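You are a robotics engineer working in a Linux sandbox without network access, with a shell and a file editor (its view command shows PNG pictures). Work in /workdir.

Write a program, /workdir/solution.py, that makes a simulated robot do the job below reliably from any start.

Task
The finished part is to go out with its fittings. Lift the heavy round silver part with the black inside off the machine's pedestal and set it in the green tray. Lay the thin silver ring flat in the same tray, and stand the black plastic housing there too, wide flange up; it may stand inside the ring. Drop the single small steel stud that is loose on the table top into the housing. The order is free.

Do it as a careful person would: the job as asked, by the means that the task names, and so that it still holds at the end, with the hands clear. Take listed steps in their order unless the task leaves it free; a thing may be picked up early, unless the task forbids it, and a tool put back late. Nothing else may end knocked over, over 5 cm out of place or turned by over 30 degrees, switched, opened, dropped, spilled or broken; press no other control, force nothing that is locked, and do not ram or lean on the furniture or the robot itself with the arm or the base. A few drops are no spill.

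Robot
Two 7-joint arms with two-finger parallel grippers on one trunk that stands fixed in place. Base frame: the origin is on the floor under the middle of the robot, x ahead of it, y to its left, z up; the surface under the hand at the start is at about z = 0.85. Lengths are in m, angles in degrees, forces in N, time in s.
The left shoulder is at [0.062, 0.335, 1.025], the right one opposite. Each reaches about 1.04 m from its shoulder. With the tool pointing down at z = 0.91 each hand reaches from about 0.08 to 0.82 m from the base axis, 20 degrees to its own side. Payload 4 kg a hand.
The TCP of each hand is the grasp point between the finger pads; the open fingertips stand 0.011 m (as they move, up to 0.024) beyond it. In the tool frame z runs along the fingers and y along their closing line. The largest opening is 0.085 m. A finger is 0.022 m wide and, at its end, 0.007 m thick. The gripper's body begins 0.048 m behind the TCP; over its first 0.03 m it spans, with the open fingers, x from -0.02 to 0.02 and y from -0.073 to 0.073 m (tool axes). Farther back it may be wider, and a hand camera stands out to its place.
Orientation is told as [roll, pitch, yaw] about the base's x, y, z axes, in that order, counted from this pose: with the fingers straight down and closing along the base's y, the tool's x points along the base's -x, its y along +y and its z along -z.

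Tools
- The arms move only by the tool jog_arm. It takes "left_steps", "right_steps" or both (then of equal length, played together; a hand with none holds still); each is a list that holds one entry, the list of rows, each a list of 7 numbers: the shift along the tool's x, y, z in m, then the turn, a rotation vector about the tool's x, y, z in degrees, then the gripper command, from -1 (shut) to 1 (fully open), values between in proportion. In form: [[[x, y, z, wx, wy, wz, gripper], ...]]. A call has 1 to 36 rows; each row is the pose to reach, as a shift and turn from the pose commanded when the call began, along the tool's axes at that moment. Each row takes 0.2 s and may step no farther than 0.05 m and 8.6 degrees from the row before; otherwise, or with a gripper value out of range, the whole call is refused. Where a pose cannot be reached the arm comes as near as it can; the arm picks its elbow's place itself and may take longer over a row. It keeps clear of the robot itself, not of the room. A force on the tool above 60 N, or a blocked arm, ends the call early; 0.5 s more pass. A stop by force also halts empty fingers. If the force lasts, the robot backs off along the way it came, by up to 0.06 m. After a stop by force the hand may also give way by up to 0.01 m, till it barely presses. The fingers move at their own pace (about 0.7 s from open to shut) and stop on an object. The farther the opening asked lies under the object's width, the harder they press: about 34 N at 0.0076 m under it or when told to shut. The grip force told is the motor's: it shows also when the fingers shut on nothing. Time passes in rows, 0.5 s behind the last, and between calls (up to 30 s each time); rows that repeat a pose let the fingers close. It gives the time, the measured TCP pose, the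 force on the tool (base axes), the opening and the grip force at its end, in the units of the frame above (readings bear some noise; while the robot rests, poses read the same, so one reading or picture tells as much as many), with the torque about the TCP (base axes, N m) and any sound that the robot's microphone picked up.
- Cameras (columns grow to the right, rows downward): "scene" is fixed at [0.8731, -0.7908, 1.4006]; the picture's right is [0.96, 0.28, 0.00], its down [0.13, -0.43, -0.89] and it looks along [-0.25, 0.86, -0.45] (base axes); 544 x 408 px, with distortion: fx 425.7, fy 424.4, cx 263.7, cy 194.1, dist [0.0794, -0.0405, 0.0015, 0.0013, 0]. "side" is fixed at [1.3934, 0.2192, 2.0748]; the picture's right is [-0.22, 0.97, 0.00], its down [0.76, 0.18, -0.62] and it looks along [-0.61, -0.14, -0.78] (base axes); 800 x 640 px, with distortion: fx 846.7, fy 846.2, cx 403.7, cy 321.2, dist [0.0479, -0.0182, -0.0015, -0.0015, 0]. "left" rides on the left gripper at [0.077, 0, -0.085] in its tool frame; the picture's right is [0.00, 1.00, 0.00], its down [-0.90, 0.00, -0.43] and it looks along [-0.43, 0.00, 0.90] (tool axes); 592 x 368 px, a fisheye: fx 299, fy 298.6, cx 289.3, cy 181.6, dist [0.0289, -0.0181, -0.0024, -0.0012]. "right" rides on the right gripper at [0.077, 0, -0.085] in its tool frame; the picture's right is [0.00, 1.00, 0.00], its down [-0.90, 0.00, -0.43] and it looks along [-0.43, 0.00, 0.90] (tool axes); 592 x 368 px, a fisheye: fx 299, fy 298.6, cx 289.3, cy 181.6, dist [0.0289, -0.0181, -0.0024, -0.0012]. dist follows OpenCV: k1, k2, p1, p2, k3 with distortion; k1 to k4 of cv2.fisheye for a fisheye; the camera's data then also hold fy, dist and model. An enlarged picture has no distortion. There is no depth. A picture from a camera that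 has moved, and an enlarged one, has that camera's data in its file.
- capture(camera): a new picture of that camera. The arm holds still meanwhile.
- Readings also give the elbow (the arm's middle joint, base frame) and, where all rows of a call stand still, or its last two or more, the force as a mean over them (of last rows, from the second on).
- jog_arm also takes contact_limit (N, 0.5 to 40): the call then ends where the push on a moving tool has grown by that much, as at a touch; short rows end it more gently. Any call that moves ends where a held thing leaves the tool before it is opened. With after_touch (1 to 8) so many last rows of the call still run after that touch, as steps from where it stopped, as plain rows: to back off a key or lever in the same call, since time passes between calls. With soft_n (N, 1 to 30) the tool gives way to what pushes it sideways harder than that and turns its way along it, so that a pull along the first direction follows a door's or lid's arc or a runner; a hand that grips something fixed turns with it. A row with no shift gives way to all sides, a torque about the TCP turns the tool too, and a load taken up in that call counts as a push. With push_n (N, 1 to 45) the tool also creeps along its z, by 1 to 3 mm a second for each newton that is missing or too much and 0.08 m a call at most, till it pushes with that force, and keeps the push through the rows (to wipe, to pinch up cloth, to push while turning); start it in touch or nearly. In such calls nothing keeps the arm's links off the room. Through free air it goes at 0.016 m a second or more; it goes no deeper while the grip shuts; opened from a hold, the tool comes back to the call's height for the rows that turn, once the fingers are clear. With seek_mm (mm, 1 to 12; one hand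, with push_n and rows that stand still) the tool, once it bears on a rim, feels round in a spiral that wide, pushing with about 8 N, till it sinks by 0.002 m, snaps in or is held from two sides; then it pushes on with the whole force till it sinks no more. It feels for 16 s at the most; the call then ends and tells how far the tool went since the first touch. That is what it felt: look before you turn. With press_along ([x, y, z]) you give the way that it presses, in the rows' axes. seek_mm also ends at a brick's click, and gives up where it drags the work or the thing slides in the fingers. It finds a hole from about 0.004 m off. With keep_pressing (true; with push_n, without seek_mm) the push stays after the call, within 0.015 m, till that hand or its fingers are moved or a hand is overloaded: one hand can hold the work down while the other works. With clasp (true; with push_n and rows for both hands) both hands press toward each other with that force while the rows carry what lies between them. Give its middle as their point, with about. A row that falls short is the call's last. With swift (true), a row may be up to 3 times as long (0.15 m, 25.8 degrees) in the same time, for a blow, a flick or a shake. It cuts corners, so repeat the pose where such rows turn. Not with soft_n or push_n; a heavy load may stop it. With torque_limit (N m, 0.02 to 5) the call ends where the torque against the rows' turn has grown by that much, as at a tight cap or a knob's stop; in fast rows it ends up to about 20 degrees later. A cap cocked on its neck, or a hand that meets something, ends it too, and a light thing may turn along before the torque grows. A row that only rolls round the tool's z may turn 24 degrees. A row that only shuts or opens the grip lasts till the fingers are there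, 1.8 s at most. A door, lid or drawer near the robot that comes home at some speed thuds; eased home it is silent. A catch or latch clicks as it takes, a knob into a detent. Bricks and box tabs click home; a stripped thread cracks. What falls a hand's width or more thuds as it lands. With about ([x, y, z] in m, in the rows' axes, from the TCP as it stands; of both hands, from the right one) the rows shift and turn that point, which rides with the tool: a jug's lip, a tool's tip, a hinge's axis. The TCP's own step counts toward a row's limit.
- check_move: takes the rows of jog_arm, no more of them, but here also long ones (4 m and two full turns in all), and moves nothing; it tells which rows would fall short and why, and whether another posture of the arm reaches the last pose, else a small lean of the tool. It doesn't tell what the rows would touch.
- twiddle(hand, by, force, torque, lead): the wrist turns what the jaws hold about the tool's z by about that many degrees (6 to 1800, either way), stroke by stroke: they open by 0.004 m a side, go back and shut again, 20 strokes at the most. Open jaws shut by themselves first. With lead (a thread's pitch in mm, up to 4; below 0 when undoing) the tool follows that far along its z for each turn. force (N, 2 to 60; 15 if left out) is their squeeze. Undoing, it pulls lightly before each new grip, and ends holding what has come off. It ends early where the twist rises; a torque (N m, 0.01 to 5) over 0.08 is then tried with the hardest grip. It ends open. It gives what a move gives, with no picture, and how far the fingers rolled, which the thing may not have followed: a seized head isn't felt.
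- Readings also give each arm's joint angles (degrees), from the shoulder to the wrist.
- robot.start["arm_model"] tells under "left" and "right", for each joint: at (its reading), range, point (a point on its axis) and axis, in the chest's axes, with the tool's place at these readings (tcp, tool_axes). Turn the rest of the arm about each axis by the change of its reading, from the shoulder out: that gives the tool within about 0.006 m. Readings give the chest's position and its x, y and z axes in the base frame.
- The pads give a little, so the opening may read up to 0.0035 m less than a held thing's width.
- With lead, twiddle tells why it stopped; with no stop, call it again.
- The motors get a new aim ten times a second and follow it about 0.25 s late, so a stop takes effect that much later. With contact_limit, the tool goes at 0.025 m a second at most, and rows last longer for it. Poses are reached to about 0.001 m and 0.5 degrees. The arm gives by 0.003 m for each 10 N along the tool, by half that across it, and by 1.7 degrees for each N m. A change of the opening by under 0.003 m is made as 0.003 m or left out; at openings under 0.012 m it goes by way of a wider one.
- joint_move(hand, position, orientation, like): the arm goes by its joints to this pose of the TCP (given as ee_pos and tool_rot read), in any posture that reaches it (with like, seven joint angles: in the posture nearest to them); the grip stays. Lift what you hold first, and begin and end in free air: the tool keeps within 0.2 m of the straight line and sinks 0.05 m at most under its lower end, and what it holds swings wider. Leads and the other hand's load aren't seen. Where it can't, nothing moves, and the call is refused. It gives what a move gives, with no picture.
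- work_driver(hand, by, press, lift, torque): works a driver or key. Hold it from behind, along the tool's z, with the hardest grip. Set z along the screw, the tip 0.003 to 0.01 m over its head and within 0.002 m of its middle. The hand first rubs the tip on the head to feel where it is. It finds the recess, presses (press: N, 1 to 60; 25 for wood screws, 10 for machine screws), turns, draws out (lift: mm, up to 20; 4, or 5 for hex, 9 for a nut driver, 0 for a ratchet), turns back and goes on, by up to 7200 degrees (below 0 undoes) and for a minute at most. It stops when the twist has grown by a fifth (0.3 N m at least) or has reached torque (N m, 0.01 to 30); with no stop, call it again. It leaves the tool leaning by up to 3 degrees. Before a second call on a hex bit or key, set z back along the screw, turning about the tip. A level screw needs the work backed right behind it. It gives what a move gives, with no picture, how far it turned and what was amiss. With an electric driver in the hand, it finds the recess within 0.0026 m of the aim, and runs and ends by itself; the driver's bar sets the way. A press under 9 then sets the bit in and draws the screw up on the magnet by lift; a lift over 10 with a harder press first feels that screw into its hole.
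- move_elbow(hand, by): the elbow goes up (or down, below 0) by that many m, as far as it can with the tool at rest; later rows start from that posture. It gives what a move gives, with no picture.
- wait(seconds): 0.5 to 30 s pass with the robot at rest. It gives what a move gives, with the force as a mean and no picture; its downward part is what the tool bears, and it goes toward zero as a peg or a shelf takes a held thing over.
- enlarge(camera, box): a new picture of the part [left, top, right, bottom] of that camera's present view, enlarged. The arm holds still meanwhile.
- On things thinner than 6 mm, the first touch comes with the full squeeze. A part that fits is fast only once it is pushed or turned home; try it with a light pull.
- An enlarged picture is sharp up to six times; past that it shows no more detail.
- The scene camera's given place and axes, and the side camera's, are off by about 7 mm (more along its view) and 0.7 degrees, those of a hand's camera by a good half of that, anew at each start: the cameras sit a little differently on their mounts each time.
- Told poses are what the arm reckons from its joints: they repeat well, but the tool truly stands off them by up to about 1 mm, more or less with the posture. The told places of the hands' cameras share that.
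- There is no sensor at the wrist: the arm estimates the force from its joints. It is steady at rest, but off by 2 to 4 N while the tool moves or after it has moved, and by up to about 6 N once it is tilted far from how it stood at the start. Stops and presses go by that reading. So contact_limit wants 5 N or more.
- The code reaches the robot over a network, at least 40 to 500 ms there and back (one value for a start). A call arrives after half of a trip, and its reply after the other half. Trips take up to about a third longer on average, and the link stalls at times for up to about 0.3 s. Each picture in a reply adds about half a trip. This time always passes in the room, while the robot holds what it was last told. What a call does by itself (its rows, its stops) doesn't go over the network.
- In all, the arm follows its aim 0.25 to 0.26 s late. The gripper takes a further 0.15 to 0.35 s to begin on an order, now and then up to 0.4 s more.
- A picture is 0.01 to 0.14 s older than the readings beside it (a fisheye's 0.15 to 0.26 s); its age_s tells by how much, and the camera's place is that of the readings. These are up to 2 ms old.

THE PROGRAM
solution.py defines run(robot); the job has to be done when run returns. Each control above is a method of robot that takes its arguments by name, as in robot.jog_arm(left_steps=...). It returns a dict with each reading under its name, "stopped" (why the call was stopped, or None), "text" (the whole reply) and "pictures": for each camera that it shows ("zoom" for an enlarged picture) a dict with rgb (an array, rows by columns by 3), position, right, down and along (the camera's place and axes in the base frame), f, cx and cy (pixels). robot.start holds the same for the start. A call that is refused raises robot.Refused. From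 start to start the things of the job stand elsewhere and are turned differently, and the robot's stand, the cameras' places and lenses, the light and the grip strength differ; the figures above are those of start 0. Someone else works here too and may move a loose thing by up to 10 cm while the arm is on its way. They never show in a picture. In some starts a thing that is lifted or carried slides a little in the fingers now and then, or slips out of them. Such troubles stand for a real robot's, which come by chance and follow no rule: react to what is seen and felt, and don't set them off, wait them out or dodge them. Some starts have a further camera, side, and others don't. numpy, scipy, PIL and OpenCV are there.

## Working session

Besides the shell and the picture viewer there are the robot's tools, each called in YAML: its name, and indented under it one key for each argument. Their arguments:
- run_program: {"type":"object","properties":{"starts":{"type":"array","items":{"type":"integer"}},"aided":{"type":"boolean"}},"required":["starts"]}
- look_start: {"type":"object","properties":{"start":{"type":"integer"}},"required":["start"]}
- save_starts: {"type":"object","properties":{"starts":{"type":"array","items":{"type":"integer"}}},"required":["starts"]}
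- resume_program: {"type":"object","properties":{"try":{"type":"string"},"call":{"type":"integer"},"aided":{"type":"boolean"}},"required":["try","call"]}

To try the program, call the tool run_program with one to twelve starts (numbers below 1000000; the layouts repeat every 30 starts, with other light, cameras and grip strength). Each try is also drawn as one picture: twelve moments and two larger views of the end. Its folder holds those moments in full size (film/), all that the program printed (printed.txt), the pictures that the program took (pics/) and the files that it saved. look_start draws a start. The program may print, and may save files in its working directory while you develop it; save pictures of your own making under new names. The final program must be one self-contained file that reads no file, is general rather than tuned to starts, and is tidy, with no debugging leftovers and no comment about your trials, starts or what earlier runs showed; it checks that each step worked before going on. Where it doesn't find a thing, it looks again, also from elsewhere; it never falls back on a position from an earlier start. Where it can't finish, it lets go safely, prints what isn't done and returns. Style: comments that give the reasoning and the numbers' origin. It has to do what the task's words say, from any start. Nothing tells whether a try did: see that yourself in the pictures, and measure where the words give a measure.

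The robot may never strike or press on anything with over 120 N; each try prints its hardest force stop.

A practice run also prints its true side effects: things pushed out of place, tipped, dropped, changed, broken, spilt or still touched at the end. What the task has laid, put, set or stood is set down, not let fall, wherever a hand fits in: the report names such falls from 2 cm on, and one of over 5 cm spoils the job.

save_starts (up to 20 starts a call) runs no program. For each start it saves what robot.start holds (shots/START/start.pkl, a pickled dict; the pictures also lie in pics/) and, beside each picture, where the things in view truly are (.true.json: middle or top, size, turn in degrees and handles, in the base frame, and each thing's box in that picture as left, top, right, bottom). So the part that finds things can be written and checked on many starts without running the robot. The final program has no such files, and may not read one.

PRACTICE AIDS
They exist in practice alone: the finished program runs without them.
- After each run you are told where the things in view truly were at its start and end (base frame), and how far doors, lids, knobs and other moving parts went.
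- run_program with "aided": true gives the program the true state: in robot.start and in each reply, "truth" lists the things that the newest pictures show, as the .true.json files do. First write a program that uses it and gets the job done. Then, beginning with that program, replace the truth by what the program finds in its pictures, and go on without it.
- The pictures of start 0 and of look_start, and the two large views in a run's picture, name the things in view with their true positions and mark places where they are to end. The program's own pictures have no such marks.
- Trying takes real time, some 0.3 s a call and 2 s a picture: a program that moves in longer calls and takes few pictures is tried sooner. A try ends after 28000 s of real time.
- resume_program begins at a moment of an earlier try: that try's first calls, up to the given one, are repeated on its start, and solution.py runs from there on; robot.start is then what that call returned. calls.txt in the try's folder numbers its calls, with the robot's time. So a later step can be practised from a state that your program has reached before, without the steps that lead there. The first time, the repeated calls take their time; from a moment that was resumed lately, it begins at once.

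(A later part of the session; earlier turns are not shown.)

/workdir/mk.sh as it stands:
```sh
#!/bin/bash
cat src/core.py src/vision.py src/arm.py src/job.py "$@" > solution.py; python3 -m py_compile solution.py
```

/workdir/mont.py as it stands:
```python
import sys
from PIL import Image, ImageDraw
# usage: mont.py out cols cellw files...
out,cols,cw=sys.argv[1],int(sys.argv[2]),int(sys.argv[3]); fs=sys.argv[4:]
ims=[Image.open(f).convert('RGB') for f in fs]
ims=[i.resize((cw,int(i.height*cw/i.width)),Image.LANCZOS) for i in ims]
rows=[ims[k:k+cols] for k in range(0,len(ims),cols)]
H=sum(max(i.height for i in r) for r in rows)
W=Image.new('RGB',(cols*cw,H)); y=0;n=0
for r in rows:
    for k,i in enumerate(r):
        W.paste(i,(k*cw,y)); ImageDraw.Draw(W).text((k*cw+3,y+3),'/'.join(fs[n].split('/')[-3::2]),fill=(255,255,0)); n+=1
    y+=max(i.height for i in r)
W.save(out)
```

View /workdir/m.png

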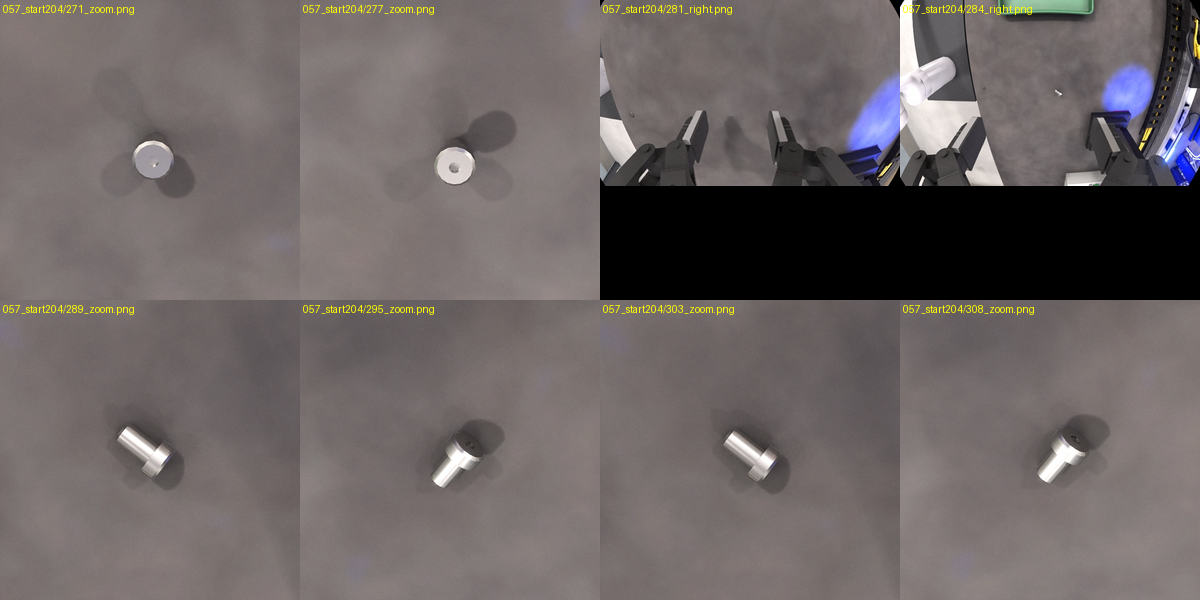

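```bash
cd /workdir && d=runs/054_start55/pics; python3 mont.py m.png 3 480 $d/028_zoom.png $d/033_zoom.png $d/063_zoom.png $d/083_zoom.png $d/119_zoom.png $d/027_right.png; tail -30 runs/054_start55/log.txt
```

```text
  77.4   #58 r [ 0.6037 -0.0884  0.8752] [-0.4, -0.1, -35.2] w0.0108 g30.4 F[2.9, 4.4, -4.3]   [24, 47, -1, 66, 1, 67, 120]
-x2 True [0.6037, -0.0884, 0.8752] 0.0108 [2.9, 4.6, -4.7] [-0.3, -0.12, 0.08] [0.650,-0.024,0.866] t1 y94.0
  81.0   #62 r [ 0.6011 -0.0873  0.8754] [-0.3, -0.1, -35.3] w0.0108 g30.8 F[4.1, 5.7, -4.6]   [24, 47, -1, 67, 1, 66, 120]
-x3 True [0.601, -0.0872, 0.8754] 0.0108 [3.5, 5.4, -3.7] [-0.23, 0.02, 0.08] 
  83.2   #64 r [ 0.5979 -0.0855  0.8759] [-0.1, -0.1, -35.2] w0.0108 g30.5 F[6.1, 7.3, -4.7]   [24, 46, -1, 68, 1, 66, 120]
-x4 True [0.598, -0.0855, 0.8757] 0.0108 [6.2, 7.7, -4.8] [-0.27, 0.02, 0.02] 
end -x [0.598, -0.0855, 0.8757] 0.0108 [6.0, 8.0, -4.8] [-0.33, 0.14, 0.01] [0.644,-0.022,0.866] t0 y94.0
  88.5   #70 r [ 0.6109 -0.0907  0.8754] [-0.8, -0.1, -34.9] w0.0103 g31.1 F[-2.5, 0.7, -2.6]   [23, 48, -1, 64, 1, 68, 121]
  89.5   #71 r [ 0.6117 -0.0897  0.8792] [-0.7, -0.1, -34.9] w0.0108 g30.8 F[-1.2, 0.6, -5.7]   [23, 48, -1, 64, 1, 69, 121]
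up0 True [0.6117, -0.0898, 0.879] 0.0108 [-1.2, 0.7, -5.1] [-0.53, 0.18, 0.26] 
  91.7   #73 r [ 0.611  -0.0894  0.8828] [-0.7, -0.1, -34.9] w0.0108 g30.7 F[-0.7, 1.0, -5.1]   [23, 48, -1, 64, 1, 69, 121]
up1 True [0.6109, -0.0893, 0.8828] 0.0108 [-0.5, 1.4, -5.1] [-0.51, 0.18, 0.2] 
  94.0   #75 r [ 0.6115 -0.0897  0.8869] [-0.7, -0.1, -34.9] w0.0113 g31.0 F[-0.2, 2.0, -5.1]   [23, 48, -1, 63, 1, 70, 121]
up2 True [0.6115, -0.0898, 0.8868] 0.0113 [-0.1, 2.0, -5.0] [-0.41, 0.09, 0.32] [0.657,-0.025,0.872] t3 y95.0
  97.5   #79 r [ 0.6113 -0.09    0.8912] [-0.7, -0.1, -34.9] w0.0115 g31.2 F[0.4, 1.6, -4.2]   [23, 47, -1, 63, 1, 70, 121]
up3 True [0.6117, -0.09, 0.8908] 0.0115 [0.1, 1.4, -4.1] [-0.55, 0.16, 0.2] 
  99.7   #81 r [ 0.6112 -0.0899  0.8946] [-0.7, -0.1, -34.9] w0.0115 g30.6 F[-0.6, 1.2, -5.0]   [23, 47, -1, 63, 1, 71, 121]
up4 True [0.6113, -0.0899, 0.8946] 0.0115 [-0.6, 1.2, -5.0] [-0.57, 0.24, 0.16] 
 101.9   #83 r [ 0.6117 -0.0902  0.8989] [-0.7, 0.0, -34.9] w0.012 g30.5 F[-1.1, 2.4, -5.2]   [23, 47, -1, 62, 1, 71, 121]
up5 True [0.6116, -0.0902, 0.8987] 0.012 [-0.9, 2.4, -5.2] [-0.5, 0.07, 0.09] [0.657,-0.026,0.877] t8 y95.0
 105.5   #87 r [ 0.6113 -0.0896  0.9026] [-0.6, -0.1, -34.9] w0.0125 g30.6 F[-0.3, 3.4, -5.9]   [23, 47, -1, 62, 1, 72, 121]
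up6 True [0.6113, -0.0896, 0.9026] 0.0125 [-0.2, 3.6, -5.8] [-0.51, 0.05, 0.12] 
 107.6   #89 r [ 0.6116 -0.0888  0.9064] [-0.6, 0.0, -34.8] w0.0125 g30.4 F[-0.7, 4.0, -5.9]   [23, 47, -1, 62, 1, 72, 121]
up7 True [0.6116, -0.0888, 0.9065] 0.0125 [-0.7, 4.1, -5.9] [-0.52, 0.04, 0.26] 
 109.8   #91 r [ 0.6111 -0.088   0.9101] [-0.5, 0.0, -34.8] w0.0127 g30.6 F[0.7, 4.7, -6.8]   [23, 46, -1, 61, 1, 73, 121]
up8 True [0.6111, -0.0879, 0.9103] 0.0127 [0.5, 4.7, -6.6] [-0.39, 0.13, 0.33] [0.657,-0.024,0.883] t12 y95.0
 113.3   #95 r [ 0.6113 -0.0871  0.9142] [-0.3, 0.1, -34.7] w0.0127 g31.8 F[0.8, 5.8, -7.3]   [23, 46, -1, 61, 1, 73, 121]
up9 True [0.6113, -0.0871, 0.9143] 0.0127 [0.8, 5.7, -7.4] [-0.36, 0.15, 0.23] 
end up [0.6113, -0.0871, 0.9143] 0.0127 [0.8, 5.7, -7.3] [-0.36, 0.15, 0.27] [0.657,-0.023,0.885] t14 y95.0
 120.0   #101 r [ 0.6116 -0.0903  0.8791] [0.3, 0.1, -35.1] w0.0101 g30.8 F[-1.4, 1.5, 5.1]   [22, 48, -2, 65, 1, 67, 121]
```

View /workdir/m.png

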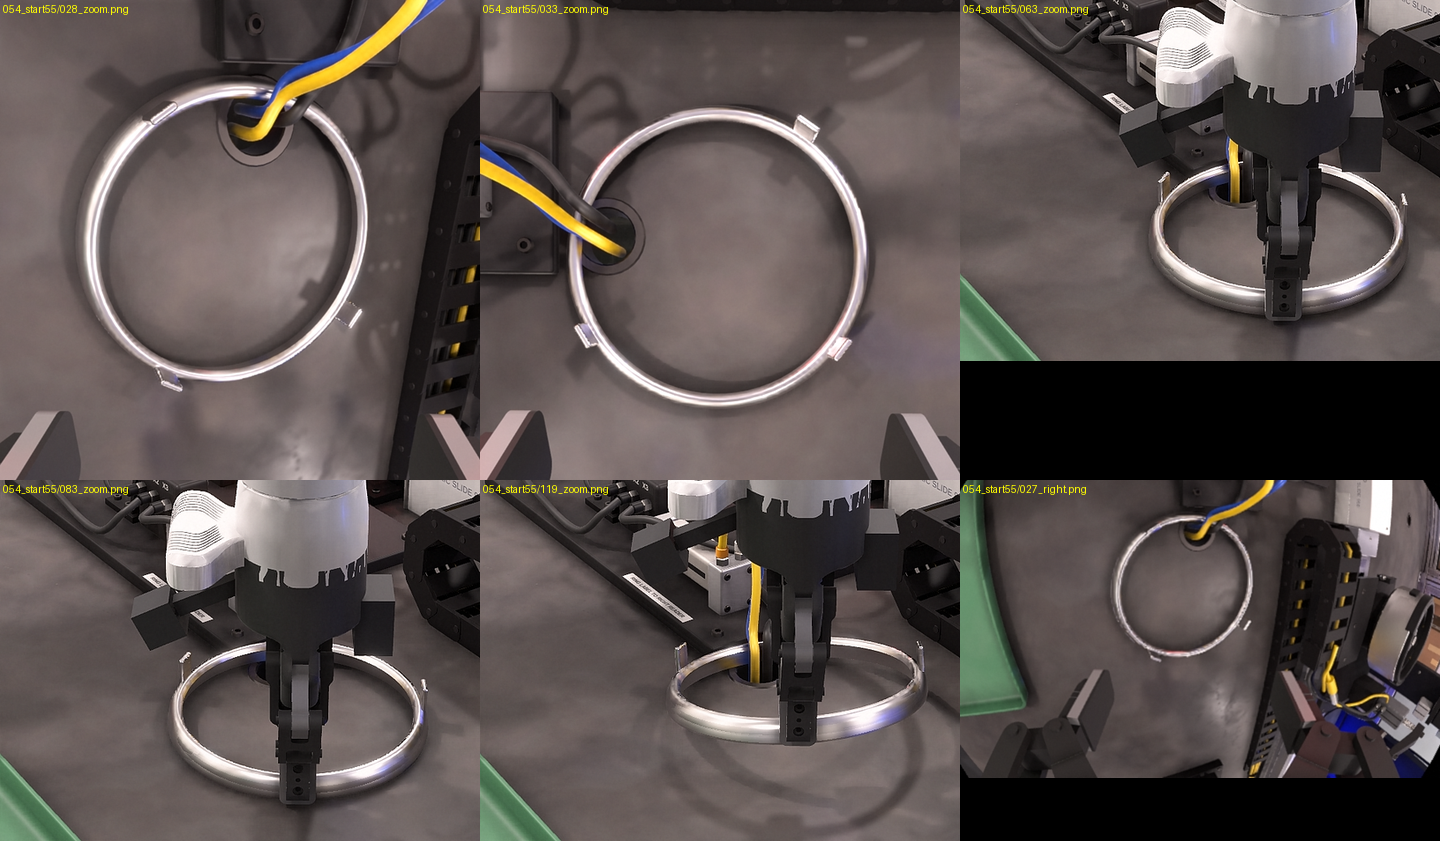

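```bash
cd /workdir && cat src/core.py src/vision.py
```

```text
"""Pack the finished part and its fittings into the green tray.

The order is ring, housing (inside the ring), stud, part: the tray has room for all only with the housing in the ring,
and the part comes last so that nothing has to be carried over it. The left arm takes the housing, the right the rest.

Things are found by fitting their outlines to the hand cameras' pictures. The tray, whose size is known, first tells how
each camera sits on its mount. Every step is a loop of look, grasp, carry, set down and look again, which ends only when
the thing is seen in its place. So a thing that was moved, or that slid or fell on the way, is simply taken anew.

Lengths are in m, angles in degrees, forces in N; points are in the base frame unless a comment says otherwise.
"""
from collections import namedtuple

import cv2
import numpy as np
from scipy.optimize import least_squares
from scipy.spatial.transform import Rotation

UP = np.array([0.0, 0.0, 1.0])
TABLE = 0.85  # the height of the table top


class Trouble(Exception):
    """A step that cannot be finished."""


# ---------------------------------------------------------------------------------------------------- geometry

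def unit(azimuth):
    """Level unit vector(s) at an azimuth in degrees."""
    a = np.radians(azimuth)
    return np.stack([np.cos(a), np.sin(a), np.zeros_like(a)], -1)


def azimuth_of(v):
    return float(np.degrees(np.arctan2(v[1], v[0])))


def wrap(angle, period=360.0):
    return (angle + period / 2) % period - period / 2


def spin(degrees):
    """Rotation matrix of a rotation vector in degrees."""
    return Rotation.from_rotvec(np.radians(degrees)).as_matrix()


def at(p, z):
    return np.array([p[0], p[1], z], float)


def apart(p, q):
    """Level distance."""
    return float(np.hypot(p[0] - q[0], p[1] - q[1]))


class Pose:
    """A frame; called, it gives base coordinates. A thing's origin is the middle of its foot, a hand's is its TCP."""

    def __init__(self, origin, axes):
        self.origin, self.axes = np.array(origin, float), axes
        self.tilt = float(np.degrees(np.arccos(np.clip(axes[2, 2], -1, 1))))
        self.yaw = azimuth_of(axes[:, 0])

    def __call__(self, local):
        return self.origin + np.asarray(local) @ self.axes.T

    def local(self, points):
        return (points - self.origin) @ self.axes

    def __matmul__(self, inner):
        return Pose(self(inner.origin), self.axes @ inner.axes)

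    def inverse(self):
        return Pose(self.local(np.zeros(3)), self.axes.T)

    def nudged(self, change):
        return Pose(self.origin + change[:3], spin(change[3:]) @ self.axes)

    def moved_to(self, origin):
        return Pose(origin, self.axes)

    def raised(self, by):
        return Pose(self.origin + by * UP, self.axes)


def upright(origin, yaw=0.0):
    return Pose(origin, spin(yaw * UP))


# ---------------------------------------------------------------------------------------------------- pictures

CAMERA_AT = np.array([0.077, 0.0, -0.085])  # hand camera in tool axes
CAMERA_SLANT = 25.5                         # degrees that it looks toward the fingers
CAMERA_AXES = spin([0, -CAMERA_SLANT, 0]) @ spin([0, 0, 90])
FULL_OPENING = 0.085


def fingertip(opening):
    """How far the fingertips stand beyond the TCP. They swing on 57 mm links: 11 mm when open, 24 mm when shut."""
    return np.sqrt(0.0569 ** 2 - (opening / 2 - 0.0054) ** 2) - 0.0321


class View:
    """A hand camera's picture. `mount` corrects the told camera pose: shift (m) and turn (degrees), camera axes."""

    def __init__(self, picture, mount, opening):
        self.picture, self.opening = picture, opening
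        self.focal = np.array([picture["f"], picture.get("fy", picture["f"])], float)
        self.middle = np.array([picture["cx"], picture["cy"]], float)
        self.fisheye = picture["dist"] if picture.get("model") == "fisheye" else None
        self.rgb = cv2.GaussianBlur(np.asarray(picture["rgb"], np.float32), (0, 0), 0.8)
        red, green, blue = np.moveaxis(self.rgb, -1, 0)
        # Steps in the logarithm do not depend on the light. Red leaves out the tray's green and the blue lamp.
        # The small constants keep the grain of dark places from counting as edges or as colour.
        light = np.log(0.7 * red + 0.3 * green + 8)
        self.images = {"light": light,
                       "steel": light - 2 * np.maximum(green - np.maximum(red, blue), 0) / (green + 8),
                       "green": (green - (red + blue) / 2) / (np.median(green) + 8),
                       "yellow": (np.minimum(red, green) - blue) / (np.maximum(red, green) + 30)}
        self.set_mount(mount)

    def set_mount(self, mount):
        told = np.array([self.picture[axis] for axis in ("right", "down", "along")], float)
        self.mount = mount
        self.position = np.array(self.picture["position"], float) + mount[:3] @ told
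        self.axes = spin(mount[3:]) @ told

    def local(self, points):
        return (points - self.position) @ self.axes.T

    def project(self, points):
        q = self.local(points)
        if self.fisheye is None:
            scale = 1 / np.maximum(q[..., 2], 1e-3)
        else:
            r = np.maximum(np.hypot(q[..., 0], q[..., 1]), 1e-9)
            angle = np.minimum(np.arctan2(r, q[..., 2]), 1.4)
            scale = angle * np.polyval([*self.fisheye[::-1], 1.0], angle ** 2) / r
        return self.middle + self.focal * q[..., :2] * scale[..., None]

    def behind_gripper(self, points):
        """Whether the line of sight meets a finger (22 mm wide, spreading out behind its tip) or the palm."""
        sight = self.local(points) @ CAMERA_AXES.T
        hidden = np.zeros(sight.shape[:-1], bool)
        for side in (0.015, 0.0, -0.015):
            share = (side - CAMERA_AT[0]) / np.minimum(sight[..., 0], -1e-6)
            out = np.abs(share * sight[..., 1]) - self.opening / 2
            back = fingertip(self.opening) + 0.005 - CAMERA_AT[2] - share * sight[..., 2]
            hidden |= (share < 1) & (back > 0) & (out < 0.012 + 0.5 * back) & ((out > -0.005) | (back > 0.055))
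        return hidden

    def sample(self, image, points):
        """Values of one of `images` at points (rows x columns x 3); NaN where they are not in sight."""
        values = cv2.remap(self.images[image], self.project(points).astype(np.float32), None, cv2.INTER_LINEAR,
                           borderValue=np.nan)
        return np.where(self.behind_gripper(points), np.float32("nan"), values)


# ---------------------------------------------------------------------------------------------------- outlines
# An outline is an array of rows: a point, the way to the lighter (greener) side of the edge, the edge's tangent, and
# the side from which it shows. That matters for a wall: seen from outside, its foot is the edge and not its top.

def circle(radius, count, lighter, seen_from=0, height=0.0):
    """`lighter` and `seen_from` are 1 for outside, -1 for inside."""
    around = np.arange(count) * 360 / count
    out = unit(around)
    return np.hstack([radius * out + height * UP, lighter * out, unit(around + 90), seen_from * out])


def line(start, end, count, seen_from=0):
    """The lighter side is on the left of the way from start to end; `seen_from` is 1 for that side."""
    along = np.subtract(end, start) / np.linalg.norm(np.subtract(end, start))
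    left = unit(azimuth_of(along) + 90)
    return np.hstack([np.linspace(start, end, count), np.tile([*left, *along, *seen_from * left], (count, 1))])


def placed(outlines, pose):
    """Outlines that are given in the frame `pose`, joined into one."""
    return (np.vstack(outlines).reshape(-1, 3) @ pose.axes.T).reshape(-1, 12) + np.r_[pose.origin, np.zeros(9)]


def facing(outline, pose, view):
    return ((pose.local(view.position) - outline[:, :3]) * outline[:, 9:]).sum(1) >= 0


def turned(yaw):
    return upright(np.zeros(3), yaw)


class Shape:
    """How a thing looks. `outline` is searched for on a grid of `cell` at each of `turns`; `details` tell the turn
    of a round thing. Both are given in the frame `face`, which stands at `middle` and slants down toward x.
    An edge counts as seen within `slack`; `shows` is the share of the edges that can be seen at one time.
    `tips` are the slants of the face, with the heights of its middle, that it may have once it has fallen over."""

    def __init__(self, name, middle, outline, cell, details=(), slant=0.0, turns=(0,), tips=(), slack=0.002, shows=1.0,
                 image="light"):
        self.name, self.cell, self.turns, self.tips = name, cell, turns, tips
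        self.slack, self.shows, self.image = slack, shows, image
        self.middle = np.array(middle, float)
        self.face = Pose(middle, spin([0, slant, 0]))
        self.outline, self.whole = placed(outline, self.face), placed([*outline, *details], self.face)
        self.details = self.whole[len(self.outline):]
        self.radius = np.hypot(*self.whole[:, :2].T).max()

    def standing(self, foot):
        return [upright(foot, yaw) for yaw in self.turns]

    def tipped(self, foot, slant, height):
        """Poses with about that slant of the face, toward any side."""
        return [upright(foot + height * UP, side) @ Pose(np.zeros(3), spin([0, slant + more, 0])) @ self.face.inverse()
                for side in range(0, 360, 10) for more in (-5, 0, 5)]


# The things' sizes are as measured in calibrated pictures. The tray is known by the outer edge of its wall.
TRAY_FLOOR, TRAY_RIM = 0.004, 0.024
TRAY_ROOM = np.array([0.172, 0.092])  # half the inner length and width
TRAY = Shape("green tray", TRAY_RIM * UP, cell=0.005, turns=range(0, 180, 4), slack=0.001, image="green",
             outline=[placed([line([along, out, 0], [-along, out, 0], count, 1)], turned(yaw + half))
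                      for yaw, along, out, count in ((0, 0.16, 0.1004, 40), (90, 0.08, 0.1804, 20))
                      for half in (0, 180)])

# The ring: the inner edge of its shiny bead, and the sides of its three upright tabs.
RING_TABS = np.array([28.0, 141.0, -128.5])
TAB = [line([0.080, -0.0065, 0.009], [0.0825, -0.0065, 0.014], 4),
       line([0.0825, 0.0065, 0.014], [0.080, 0.0065, 0.009], 4)]
RING = Shape("ring", 0.016 * UP, [circle(0.0745, 72, 1)], cell=0.002,
             details=[placed(TAB, turned(tab)) for tab in RING_TABS])
RING_ARC = Shape("ring", RING.middle, [circle(0.0745, 144, 1)[48:97]], cell=0.002)  # the third of it toward -x

# The housing: the rim of its slanting flange, 3 mm wide and 19 mm deep, the bore 11 mm under the rim, and on the rim
# a lug and four clips. The tube that it stands on is 9 mm off the bore.
LUG_SIDE, TUBE = 138, np.array([-0.007, 0.005, 0])
LUG = [line([0.074, 0.0105, 0], [0.084, 0.006, 0], 6), line([0.0858, 0.004, 0], [0.0858, -0.004, 0], 4),
       line([0.084, -0.006, 0], [0.074, -0.0105, 0], 6)]
CLIP = [line([0.0685, 0.006, 0], [0.067, 0.006, 0], 2), line([0.066, 0.004, 0], [0.066, -0.004, 0], 4),
        line([0.067, -0.006, 0], [0.0685, -0.006, 0], 2)]
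HOUSING = Shape("housing", [0.0028, 0, 0.083], cell=0.0025, slant=14.9, turns=range(0, 360, 30), slack=0.0012,
                shows=0.82, tips=[(40, 0.07), (55, 0.072), (70, 0.075)],
                outline=[circle(0.069, 48, 1, -1), circle(0.072, 48, 1, -1), circle(0.072, 48, 1, 1, -0.019),
                         circle(0.0405, 72, 1, 0, -0.011)],
                details=[placed(LUG, turned(LUG_SIDE))]
                + [placed(CLIP, turned(side)) for side in (18.5, 73.5, 213, 248)])

# The part: the bright cap on its hub, the inside of its rim, and six brass inserts, one between each two spokes.
PART = Shape("round part", 0.0507 * UP, [circle(0.0075, 36, -1), circle(0.065, 36, 1, 0, 0.0093)],
             cell=0.0015, slack=0.0015, tips=[(15, 0.066), (30, 0.08), (45, 0.089), (60, 0.09)],
             details=[placed([circle(0.0027, 8, -1)], upright(0.0626 * unit(side) - 0.0027 * UP))
                      for side in range(0, 360, 60)])

# How far a fit may take a pose: shifts in m, turns in degrees.
SHIFTED = np.array([0.02, 0.02, 0, 0, 0, 0])
TURNED = np.array([0.02, 0.02, 0, 0, 0, 10])
TILTED = np.array([0.02, 0.02, 0.02, 10, 10, 0])
FREE = np.array([0.02, 0.02, 0.02, 10, 10, 2])
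MOUNT = np.array([0.003, 0.003, 0.007, 0.4, 0.4, 0.4])  # the stated scatter of a hand camera on its mount

Edges = namedtuple("Edges", "in_sight step offset plane")
EDGE_STEP = 0.05  # a 5 % step within 1.5 mm stands clear of the grain


def swung(pose, pivot, angles):
    """The pose turned about a point by each pair of angles about the two level axes."""
    return [Pose(pivot, spin([x, y, 0])) @ pose.moved_to(pose.origin - pivot) for x in angles for y in angles]


def plan_grid(middle, radius, cell):
    steps = np.arange(-radius, radius + cell / 2, cell)
    return middle + np.stack([*np.meshgrid(steps, steps, indexing="ij"), np.zeros((len(steps),) * 2)], -1)


def peaks(score, count):
    """Indices of the highest local maxima."""
    tops = np.argwhere(score >= cv2.dilate(score, np.ones((9, 9), np.uint8)))
    return [tuple(top) for top in tops[np.argsort(-score[tuple(tops.T)])[:count]]]


def search(view, shape, guesses, radius, count=1):
    """The likeliest poses among `guesses`, each shifted level by up to `radius`: those where the picture, redrawn from
    above at the height of each outline point, slopes the way that the outline says."""
    base = guesses[0].origin
    points, lighter, tangents, _ = np.split(np.array([placed([shape.outline], guess) for guess in guesses]), 4, -1)
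    across = np.cross(tangents, points - view.position)
    across = np.float32(across * np.sign((across * lighter).sum(-1, keepdims=True)))[..., :2]
    across /= np.linalg.norm(across, axis=-1, keepdims=True) + 1e-9
    cells = np.round((points - base) / [shape.cell, shape.cell, 0.004]).astype(int)
    margin = np.abs(cells[..., :2]).max() + 2
    grid = plan_grid(base, radius + margin * shape.cell, shape.cell)
    size = len(grid) - 2 * margin
    slopes = {}
    for layer in np.unique(cells[..., 2]):
        slope = np.gradient(cv2.GaussianBlur(view.sample(shape.image, grid + 0.004 * layer * UP), (5, 5), 1))
        slopes[layer] = np.nan_to_num(slope / (np.hypot(*slope) + 0.04))  # a glare counts no more than a plain edge
    scores = np.zeros((len(guesses), size, size), np.float32)
    for score, rows, ways in zip(scores, cells + [margin, margin, 0], across):
        for (i, j, layer), (x, y) in zip(rows.tolist(), ways):
            score += x * slopes[layer][0, i:i + size, j:j + size] + y * slopes[layer][1, i:i + size, j:j + size]
    tops = [(guesses[scores[:, i, j].argmax()], grid[i + margin, j + margin]) for i, j in peaks(scores.max(0), count)]
    return [guess.moved_to(guess.origin + spot - base) for guess, spot in tops]


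def trace(view, shape, outline, pose, reach):
    """The strongest edge within `reach` of each outline point, sampled every 0.25 mm across it. `plane` is the normal
    of the plane of sight through that edge, in camera axes."""
    points, normals, tangents = pose(outline[:, :3]), outline[:, 3:6] @ pose.axes.T, outline[:, 6:9] @ pose.axes.T
    offsets = np.arange(-reach - 0.00075, reach + 0.0008, 0.00025)
    profile = view.sample(shape.image, points[:, None] + offsets[:, None] * normals[:, None])
    rise = profile[:, 6:] - profile[:, :-6]
    in_sight = np.isfinite(rise).all(1) & facing(outline, pose, view)
    rise = np.where(in_sight[:, None], rise, 0)
    weight = np.maximum(rise - 0.7 * rise.max(1, keepdims=True), 0) + 1e-9
    offset = weight @ offsets[3:-3] / weight.sum(1)
    plane = np.cross(points + offset[:, None] * normals - view.position, tangents) @ view.axes.T
    return Edges(in_sight, rise.max(1), offset, plane / np.linalg.norm(plane, axis=1, keepdims=True))


def fit(views, shape, outline, start, spread, reaches=(0.006, 0.003, 0.002), calibrate=False):
    """Move a pose, and with `calibrate` the views' mount, till the outline lies on the pictures' edges. The edges are
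    looked for within ever smaller `reaches`; the Cauchy loss keeps glints and shadows from pulling the fit away."""

    def misses(change, edges, scale):
        points = start.nudged(change[:6] * spread)(outline[:, :3])
        for view in views if calibrate else ():
            view.set_mount(change[6:] * MOUNT)
        return np.concatenate([change] + [(view.local(points) * e.plane).sum(1)[e.step > EDGE_STEP] / scale
                                          for view, e in zip(views, edges)])

    change = np.zeros(12 if calibrate else 6)
    for reach in reaches:
        edges = [trace(view, shape, outline, start.nudged(change[:6] * spread), reach) for view in views]
        scale = max(reach / 5, shape.slack / 3)
        change = least_squares(misses, change, loss="cauchy", args=(edges, scale), max_nfev=15).x
        misses(change, edges, 1.0)
    return start.nudged(change[:6] * spread)


def support(views, shape, pose):
    """The share of the outline in sight that lies on an edge, in the worst view. A third is taken to be in sight."""
    shares = []
    for view in views:
        e = trace(view, shape, shape.whole, pose, shape.slack + 0.001)
        on_edge = (e.step > EDGE_STEP) & (np.abs(e.offset) < shape.slack)
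        shares.append(on_edge.sum() / max(e.in_sight.sum(), len(e.step) / 3))
    return min(shares) / shape.shows


def refine(views, shape, pose, spread):
    """Fit a round thing: first its outline, then the turn at which its details show best, then all together."""
    pose = fit(views, shape, shape.outline, pose, spread)
    turns = [shape.face @ turned(yaw) @ shape.face.inverse() for yaw in range(0, 360, 2)]
    copies = np.vstack([placed([shape.details], turn) for turn in turns])
    steps = sum(np.clip(trace(view, shape, copies, pose, shape.slack).step, 0, 0.3) for view in views)
    pose = pose @ turns[steps.reshape(len(turns), -1).sum(1).argmax()]
    return fit(views, shape, shape.whole, pose, np.maximum(spread, [0, 0, 0, 0, 0, 1]), (0.004, 0.002, 0.002))


def best_fit(views, shape, starts, spread):
    """The best supported of the fits from several starts, each at several turns, and its support."""
    poses = [refine(views, shape, pose @ turned(yaw), spread) for pose in starts for yaw in shape.turns[::2]]
    return max(((pose, support(views, shape, pose)) for pose in poses), key=lambda pair: pair[1])


def spots(view, grid, size):
    """By how much a spot of `size` mm on a 1 mm grid is lighter and less green than all that lies 13 mm about it."""
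    steel = view.sample("steel", grid)
    inner, outer = (cv2.GaussianBlur(steel, (width, width), width / 4) for width in (size, 5))
    about = [np.roll(outer, np.round(13 * way[:2]).astype(int), (0, 1)) for way in unit(np.arange(0, 360, 22.5))]
    return np.nan_to_num(inner - np.sort(about, 0)[-2])


def stud_spots(view, grid):
    """Spots on something much darker than the table, as the machine's bolts are, do not count."""
    light = view.sample("light", grid)
    return spots(view, grid, 11) * (cv2.medianBlur(np.uint8(np.nan_to_num(light) > np.nanmedian(light) - 0.4), 35) > 0)
```

```bash
cd /workdir && cat src/arm.py
```

```text
# ---------------------------------------------------------------------------------------------------- arms

TOOL_DOWN = np.diag([-1.0, 1.0, -1.0])  # tool axes at the orientation [0, 0, 0]
WRIST_BACK = 0.3095                     # from the TCP to the wrist's middle
REACH = 0.726                           # from the shoulder to the wrist, with the elbow still bent by 18 degrees
# The machine's nozzle hangs down to z = 1.295 from x = 0.61 on, so a wrist that is high stays nearer than this.
WRIST_AHEAD = 0.47
CLEAR_HEIGHT = 1.0                      # TCP height at which the fingers clear the housing, the tallest loose thing
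TOUCH = 7                               # a push that stands clear of the force reading's error of 2 to 4 N


def tool(roll, lean=0.0, toward=None):
    """Tool axes with the camera on the side `roll` and the fingers leaned from straight down toward `toward`."""
    toward = roll if toward is None else toward
    return spin(lean * unit(toward - 90)) @ spin((roll - 180) * UP) @ TOOL_DOWN


def wrist_of(hand):
    return hand([0, 0, -WRIST_BACK])


class Arm:
    """One arm, moved by poses in the base frame, with its hand camera."""

    def __init__(self, robot, side):
        self.robot, self.side = robot, side
        self.outward = 1 if side == "left" else -1
        # The last joint turns the camera from the robot's side (180) by way of the inner side to the far one.
        self.rolls = 180 + 90 * self.outward, 180 + 180 * self.outward
        self.mid_roll = 180 + 140 * self.outward
        self.shoulder = np.array([0.062, 0.335 * self.outward, 1.025])
        self.mount = np.zeros(6)
        self.opening = FULL_OPENING
        self.read(robot.start)
        self.aim = self.hand

    def read(self, reply):
        turn = Rotation.from_euler("xyz", reply[self.side + "_tool_rot"], degrees=True)
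        self.hand = Pose(reply[self.side + "_ee_pos"], turn.as_matrix() @ TOOL_DOWN)
        self.width = float(reply[self.side + "_grip_width"])
        self.joints, self.elbow = reply[self.side + "_joint angles"], reply[self.side + "_elbow"]

    def reaches(self, hand):
        return np.linalg.norm(wrist_of(hand) - self.shoulder) < REACH

    def lean_and_roll(self, axes):
        """Split an orientation into the fingers' lean (a rotation vector) and the camera's side (an azimuth)."""
        pivot = np.cross(-UP, axes[:, 2])
        lean = pivot / max(np.linalg.norm(pivot), 1e-9) * np.degrees(np.arccos(np.clip(-axes[2, 2], -1, 1)))
        return lean, self.mid_roll + wrap(azimuth_of(spin(-lean) @ axes[:, 0]) - self.mid_roll)

    def move(self, *waypoints, step=0.04, turn=7.5, touch=None, rows=22, check=lambda: True):
        """Go straight from pose to pose, by `step` and `turn` a row. False if stopped or out of reach, or if `check`
        fails after a call. A row may go 0.05 m and 8.6 degrees; with 22 `rows` a call stays under half a turn, where a
        rotation vector flips."""
        poses = []
        for a, b in zip((self.aim, *waypoints), waypoints):
            (lean_a, roll_a), (lean_b, roll_b) = self.lean_and_roll(a.axes), self.lean_and_roll(b.axes)
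            angle = np.linalg.norm(lean_b - lean_a) + abs(roll_b - roll_a)
            count = int(np.ceil(max(np.linalg.norm(b.origin - a.origin) / step, angle / turn) - 1e-3))
            poses += [Pose(a.origin + s * (b.origin - a.origin),
                           spin(lean_a + s * (lean_b - lean_a)) @ tool(roll_a + s * (roll_b - roll_a)))
                      for s in np.linspace(0, 1, count + 1)[1:]]
        return all(self.play(poses[i:i + rows], touch) and check() for i in range(0, len(poses), rows))

    def carry(self, *waypoints, steady=None):
        """Move gently with a thing in the fingers. False if it is gone or the hand was stopped, or if `steady`,
        which is asked every 30 mm, says that it no longer hangs as it did."""
        width = self.width
        return self.move(*waypoints, step=0.015, turn=4, rows=2 if steady else 22,
                         check=lambda: self.width > width / 2 and (steady is None or steady()))

    def play(self, poses, touch=None):
        """One call of jog_arm. False if it was stopped or fell short."""
        grip = float(np.clip(2 * self.opening / FULL_OPENING - 1, -1, 1))
        rows = [[*self.aim.local(pose.origin).tolist(),
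                 *Rotation.from_matrix(self.aim.axes.T @ pose.axes).as_rotvec(degrees=True).tolist(), grip]
                for pose in poses]
        limit = {} if touch is None else {"contact_limit": touch}
        reply = self.robot.jog_arm(**{self.side + "_steps": [rows]}, **limit)
        self.read(reply)
        # After a stop or a row out of reach the robot counts on from where the tool is, not from the row.
        if reply["stopped"] or "out of reach" in reply["text"]:
            self.aim = self.hand
            return not reply["stopped"] and np.linalg.norm(self.hand.origin - poses[-1].origin) < 0.003
        self.aim = poses[-1]
        return True

    def travel(self, goal):
        """Take an empty hand to a pose: out from under the nozzle, up, across, down, and in again."""
        start, end = (hand.moved_to(hand.origin - [max(wrist_of(hand)[0] - WRIST_AHEAD, 0), 0, 0])
                      for hand in (self.aim, goal))
        up, over = (hand.moved_to(at(hand.origin, max(hand.origin[2], CLEAR_HEIGHT))) for hand in (start, end))
        if not self.move(start, up, over):
            self.move(self.aim.raised(0.03))
            self.straighten()
            self.move(over)
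        self.straighten()
        return self.move(end, goal)

    def straighten(self, swing=0):
        """With the elbow above the shoulder, joints 1 and 3 trade turns till one of them is at its end. So the arm is
        put back in its plain posture, where joint 1 points to the wrist and joints 3 and 5 are straight, or in one
        with the elbow `swing` degrees inward of that."""
        if abs(self.joints[2] - swing) < 30 and abs(self.joints[4]) < 90:
            return
        self.move(self.aim.raised(max(CLEAR_HEIGHT + 0.07 - self.aim.origin[2], 0)))  # a joint move may dip by 0.05 m
        reach = wrist_of(self.aim) - self.shoulder
        heading, bend = azimuth_of(reach), self.joints[3]
        upper = np.degrees(np.arctan2(np.hypot(*reach[:2]), reach[2])) - bend / 2
        roll = self.lean_and_roll(self.aim.axes)[1]
        like = [0.7 * swing - self.outward * heading, upper, swing, bend, 0, 70,
                180 - self.outward * (roll - 180 - heading)]
        turn = Rotation.from_matrix(self.aim.axes @ TOOL_DOWN).as_euler("xyz", degrees=True)
        try:
            reply = self.robot.joint_move(hand=self.side, position=self.aim.origin.tolist(), orientation=turn.tolist(),
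                                          like=like)
        except self.robot.Refused:
            return
        self.read(reply)
        if reply["stopped"]:
            self.aim = self.hand

    def feel(self, goal, touch):
        """Go slowly to a pose, up to a push of `touch` newtons; gives how far before it the hand was stopped."""
        self.move(goal, step=0.004, touch=touch)
        return np.linalg.norm(self.hand.origin - goal.origin)

    def jaws(self, opening):
        """Three rows at rest give the fingers time to get there."""
        self.opening = opening
        self.play([self.aim] * 3)

    def holds(self):
        """Whether there is something between the fingers, once they have had time to shut."""
        if self.opening > 0:
            return False
        self.jaws(0)
        return self.width > 0.003

    def held(self, grip):
        """The pose of a thing in the fingers; `grip` is the hand's pose in the thing's frame."""
        return self.aim @ grip.inverse()

    def swing_elbow(self, height):
        self.read(self.robot.move_elbow(hand=self.side, by=float(height - self.elbow[2])))

    def stand_by(self):
        """Wait high up on the arm's own side, with the tray in view. What is still held is first put down."""
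        if self.holds():
            self.feel(self.aim.moved_to(at(self.aim.origin, TABLE + 0.027)), TOUCH)
            self.jaws(self.width + 0.008)
            self.move(self.aim.raised(0.06), step=0.01)
        self.opening = FULL_OPENING
        self.travel(Pose([0.33, 0.36 * self.outward, 1.17], tool(180, 20, toward=-90 * self.outward)))

    def look(self):
        """A picture once the arm is still: it is 0.2 s older than the pose that it is labelled with."""
        self.read(self.robot.wait(seconds=0.5))
        return View(self.robot.capture(camera=self.side)["pictures"][self.side], self.mount, self.width)

    def look_at(self, point, roll, distance):
        """A picture with the fingers aimed at `point`; they lean as needed to keep the wrist in free room."""
        out = np.clip(point[1] * self.outward, -0.08, 0.42)
        way = at(point, 0) - [np.clip(point[0], 0.25, WRIST_AHEAD), out * self.outward, 0]
        lean = np.degrees(np.arcsin(min(np.linalg.norm(way) / (distance + WRIST_BACK), 0.5)))
        axes = tool(roll, lean, toward=azimuth_of(way))
        self.opening = FULL_OPENING
        self.travel(Pose(point - distance * axes[:, 2], axes))
        return self.look()

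    def look_down(self, point, height):
        """A picture with the camera straight above `point`."""
        axes = tool(self.rolls[0], CAMERA_SLANT)
        self.opening = FULL_OPENING
        self.travel(Pose(point + height * UP - axes @ CAMERA_AT, axes))
        return self.look()

    def zoom(self, view, point, radius):
        """The ball about `point`, enlarged from the present view."""
        reach = view.focal[0] * radius / np.linalg.norm(point - view.position)
        size = np.array(view.rgb.shape[1::-1]) - 1
        middle = np.clip(view.project(point), 20, size - 20)
        box = np.r_[np.maximum(middle - reach, 0), np.minimum(middle + reach, size)]
        reply = self.robot.enlarge(camera=self.side, box=[int(b) for b in box])
        return View(reply["pictures"]["zoom"], self.mount, self.width)
```

```bash
cd /workdir && cp -r src src_v9 && ./mk.sh && grep -nE "open\(|truth|pickle|json|imwrite|print\(" solution.py; md5sum solution.py; wc -l solution.py
```

```text
1160:            print(f"Not done, {what}: {trouble}.")
e13a55e6a3e2b64a483a1caf09884378  solution.py
1171 solution.py
```

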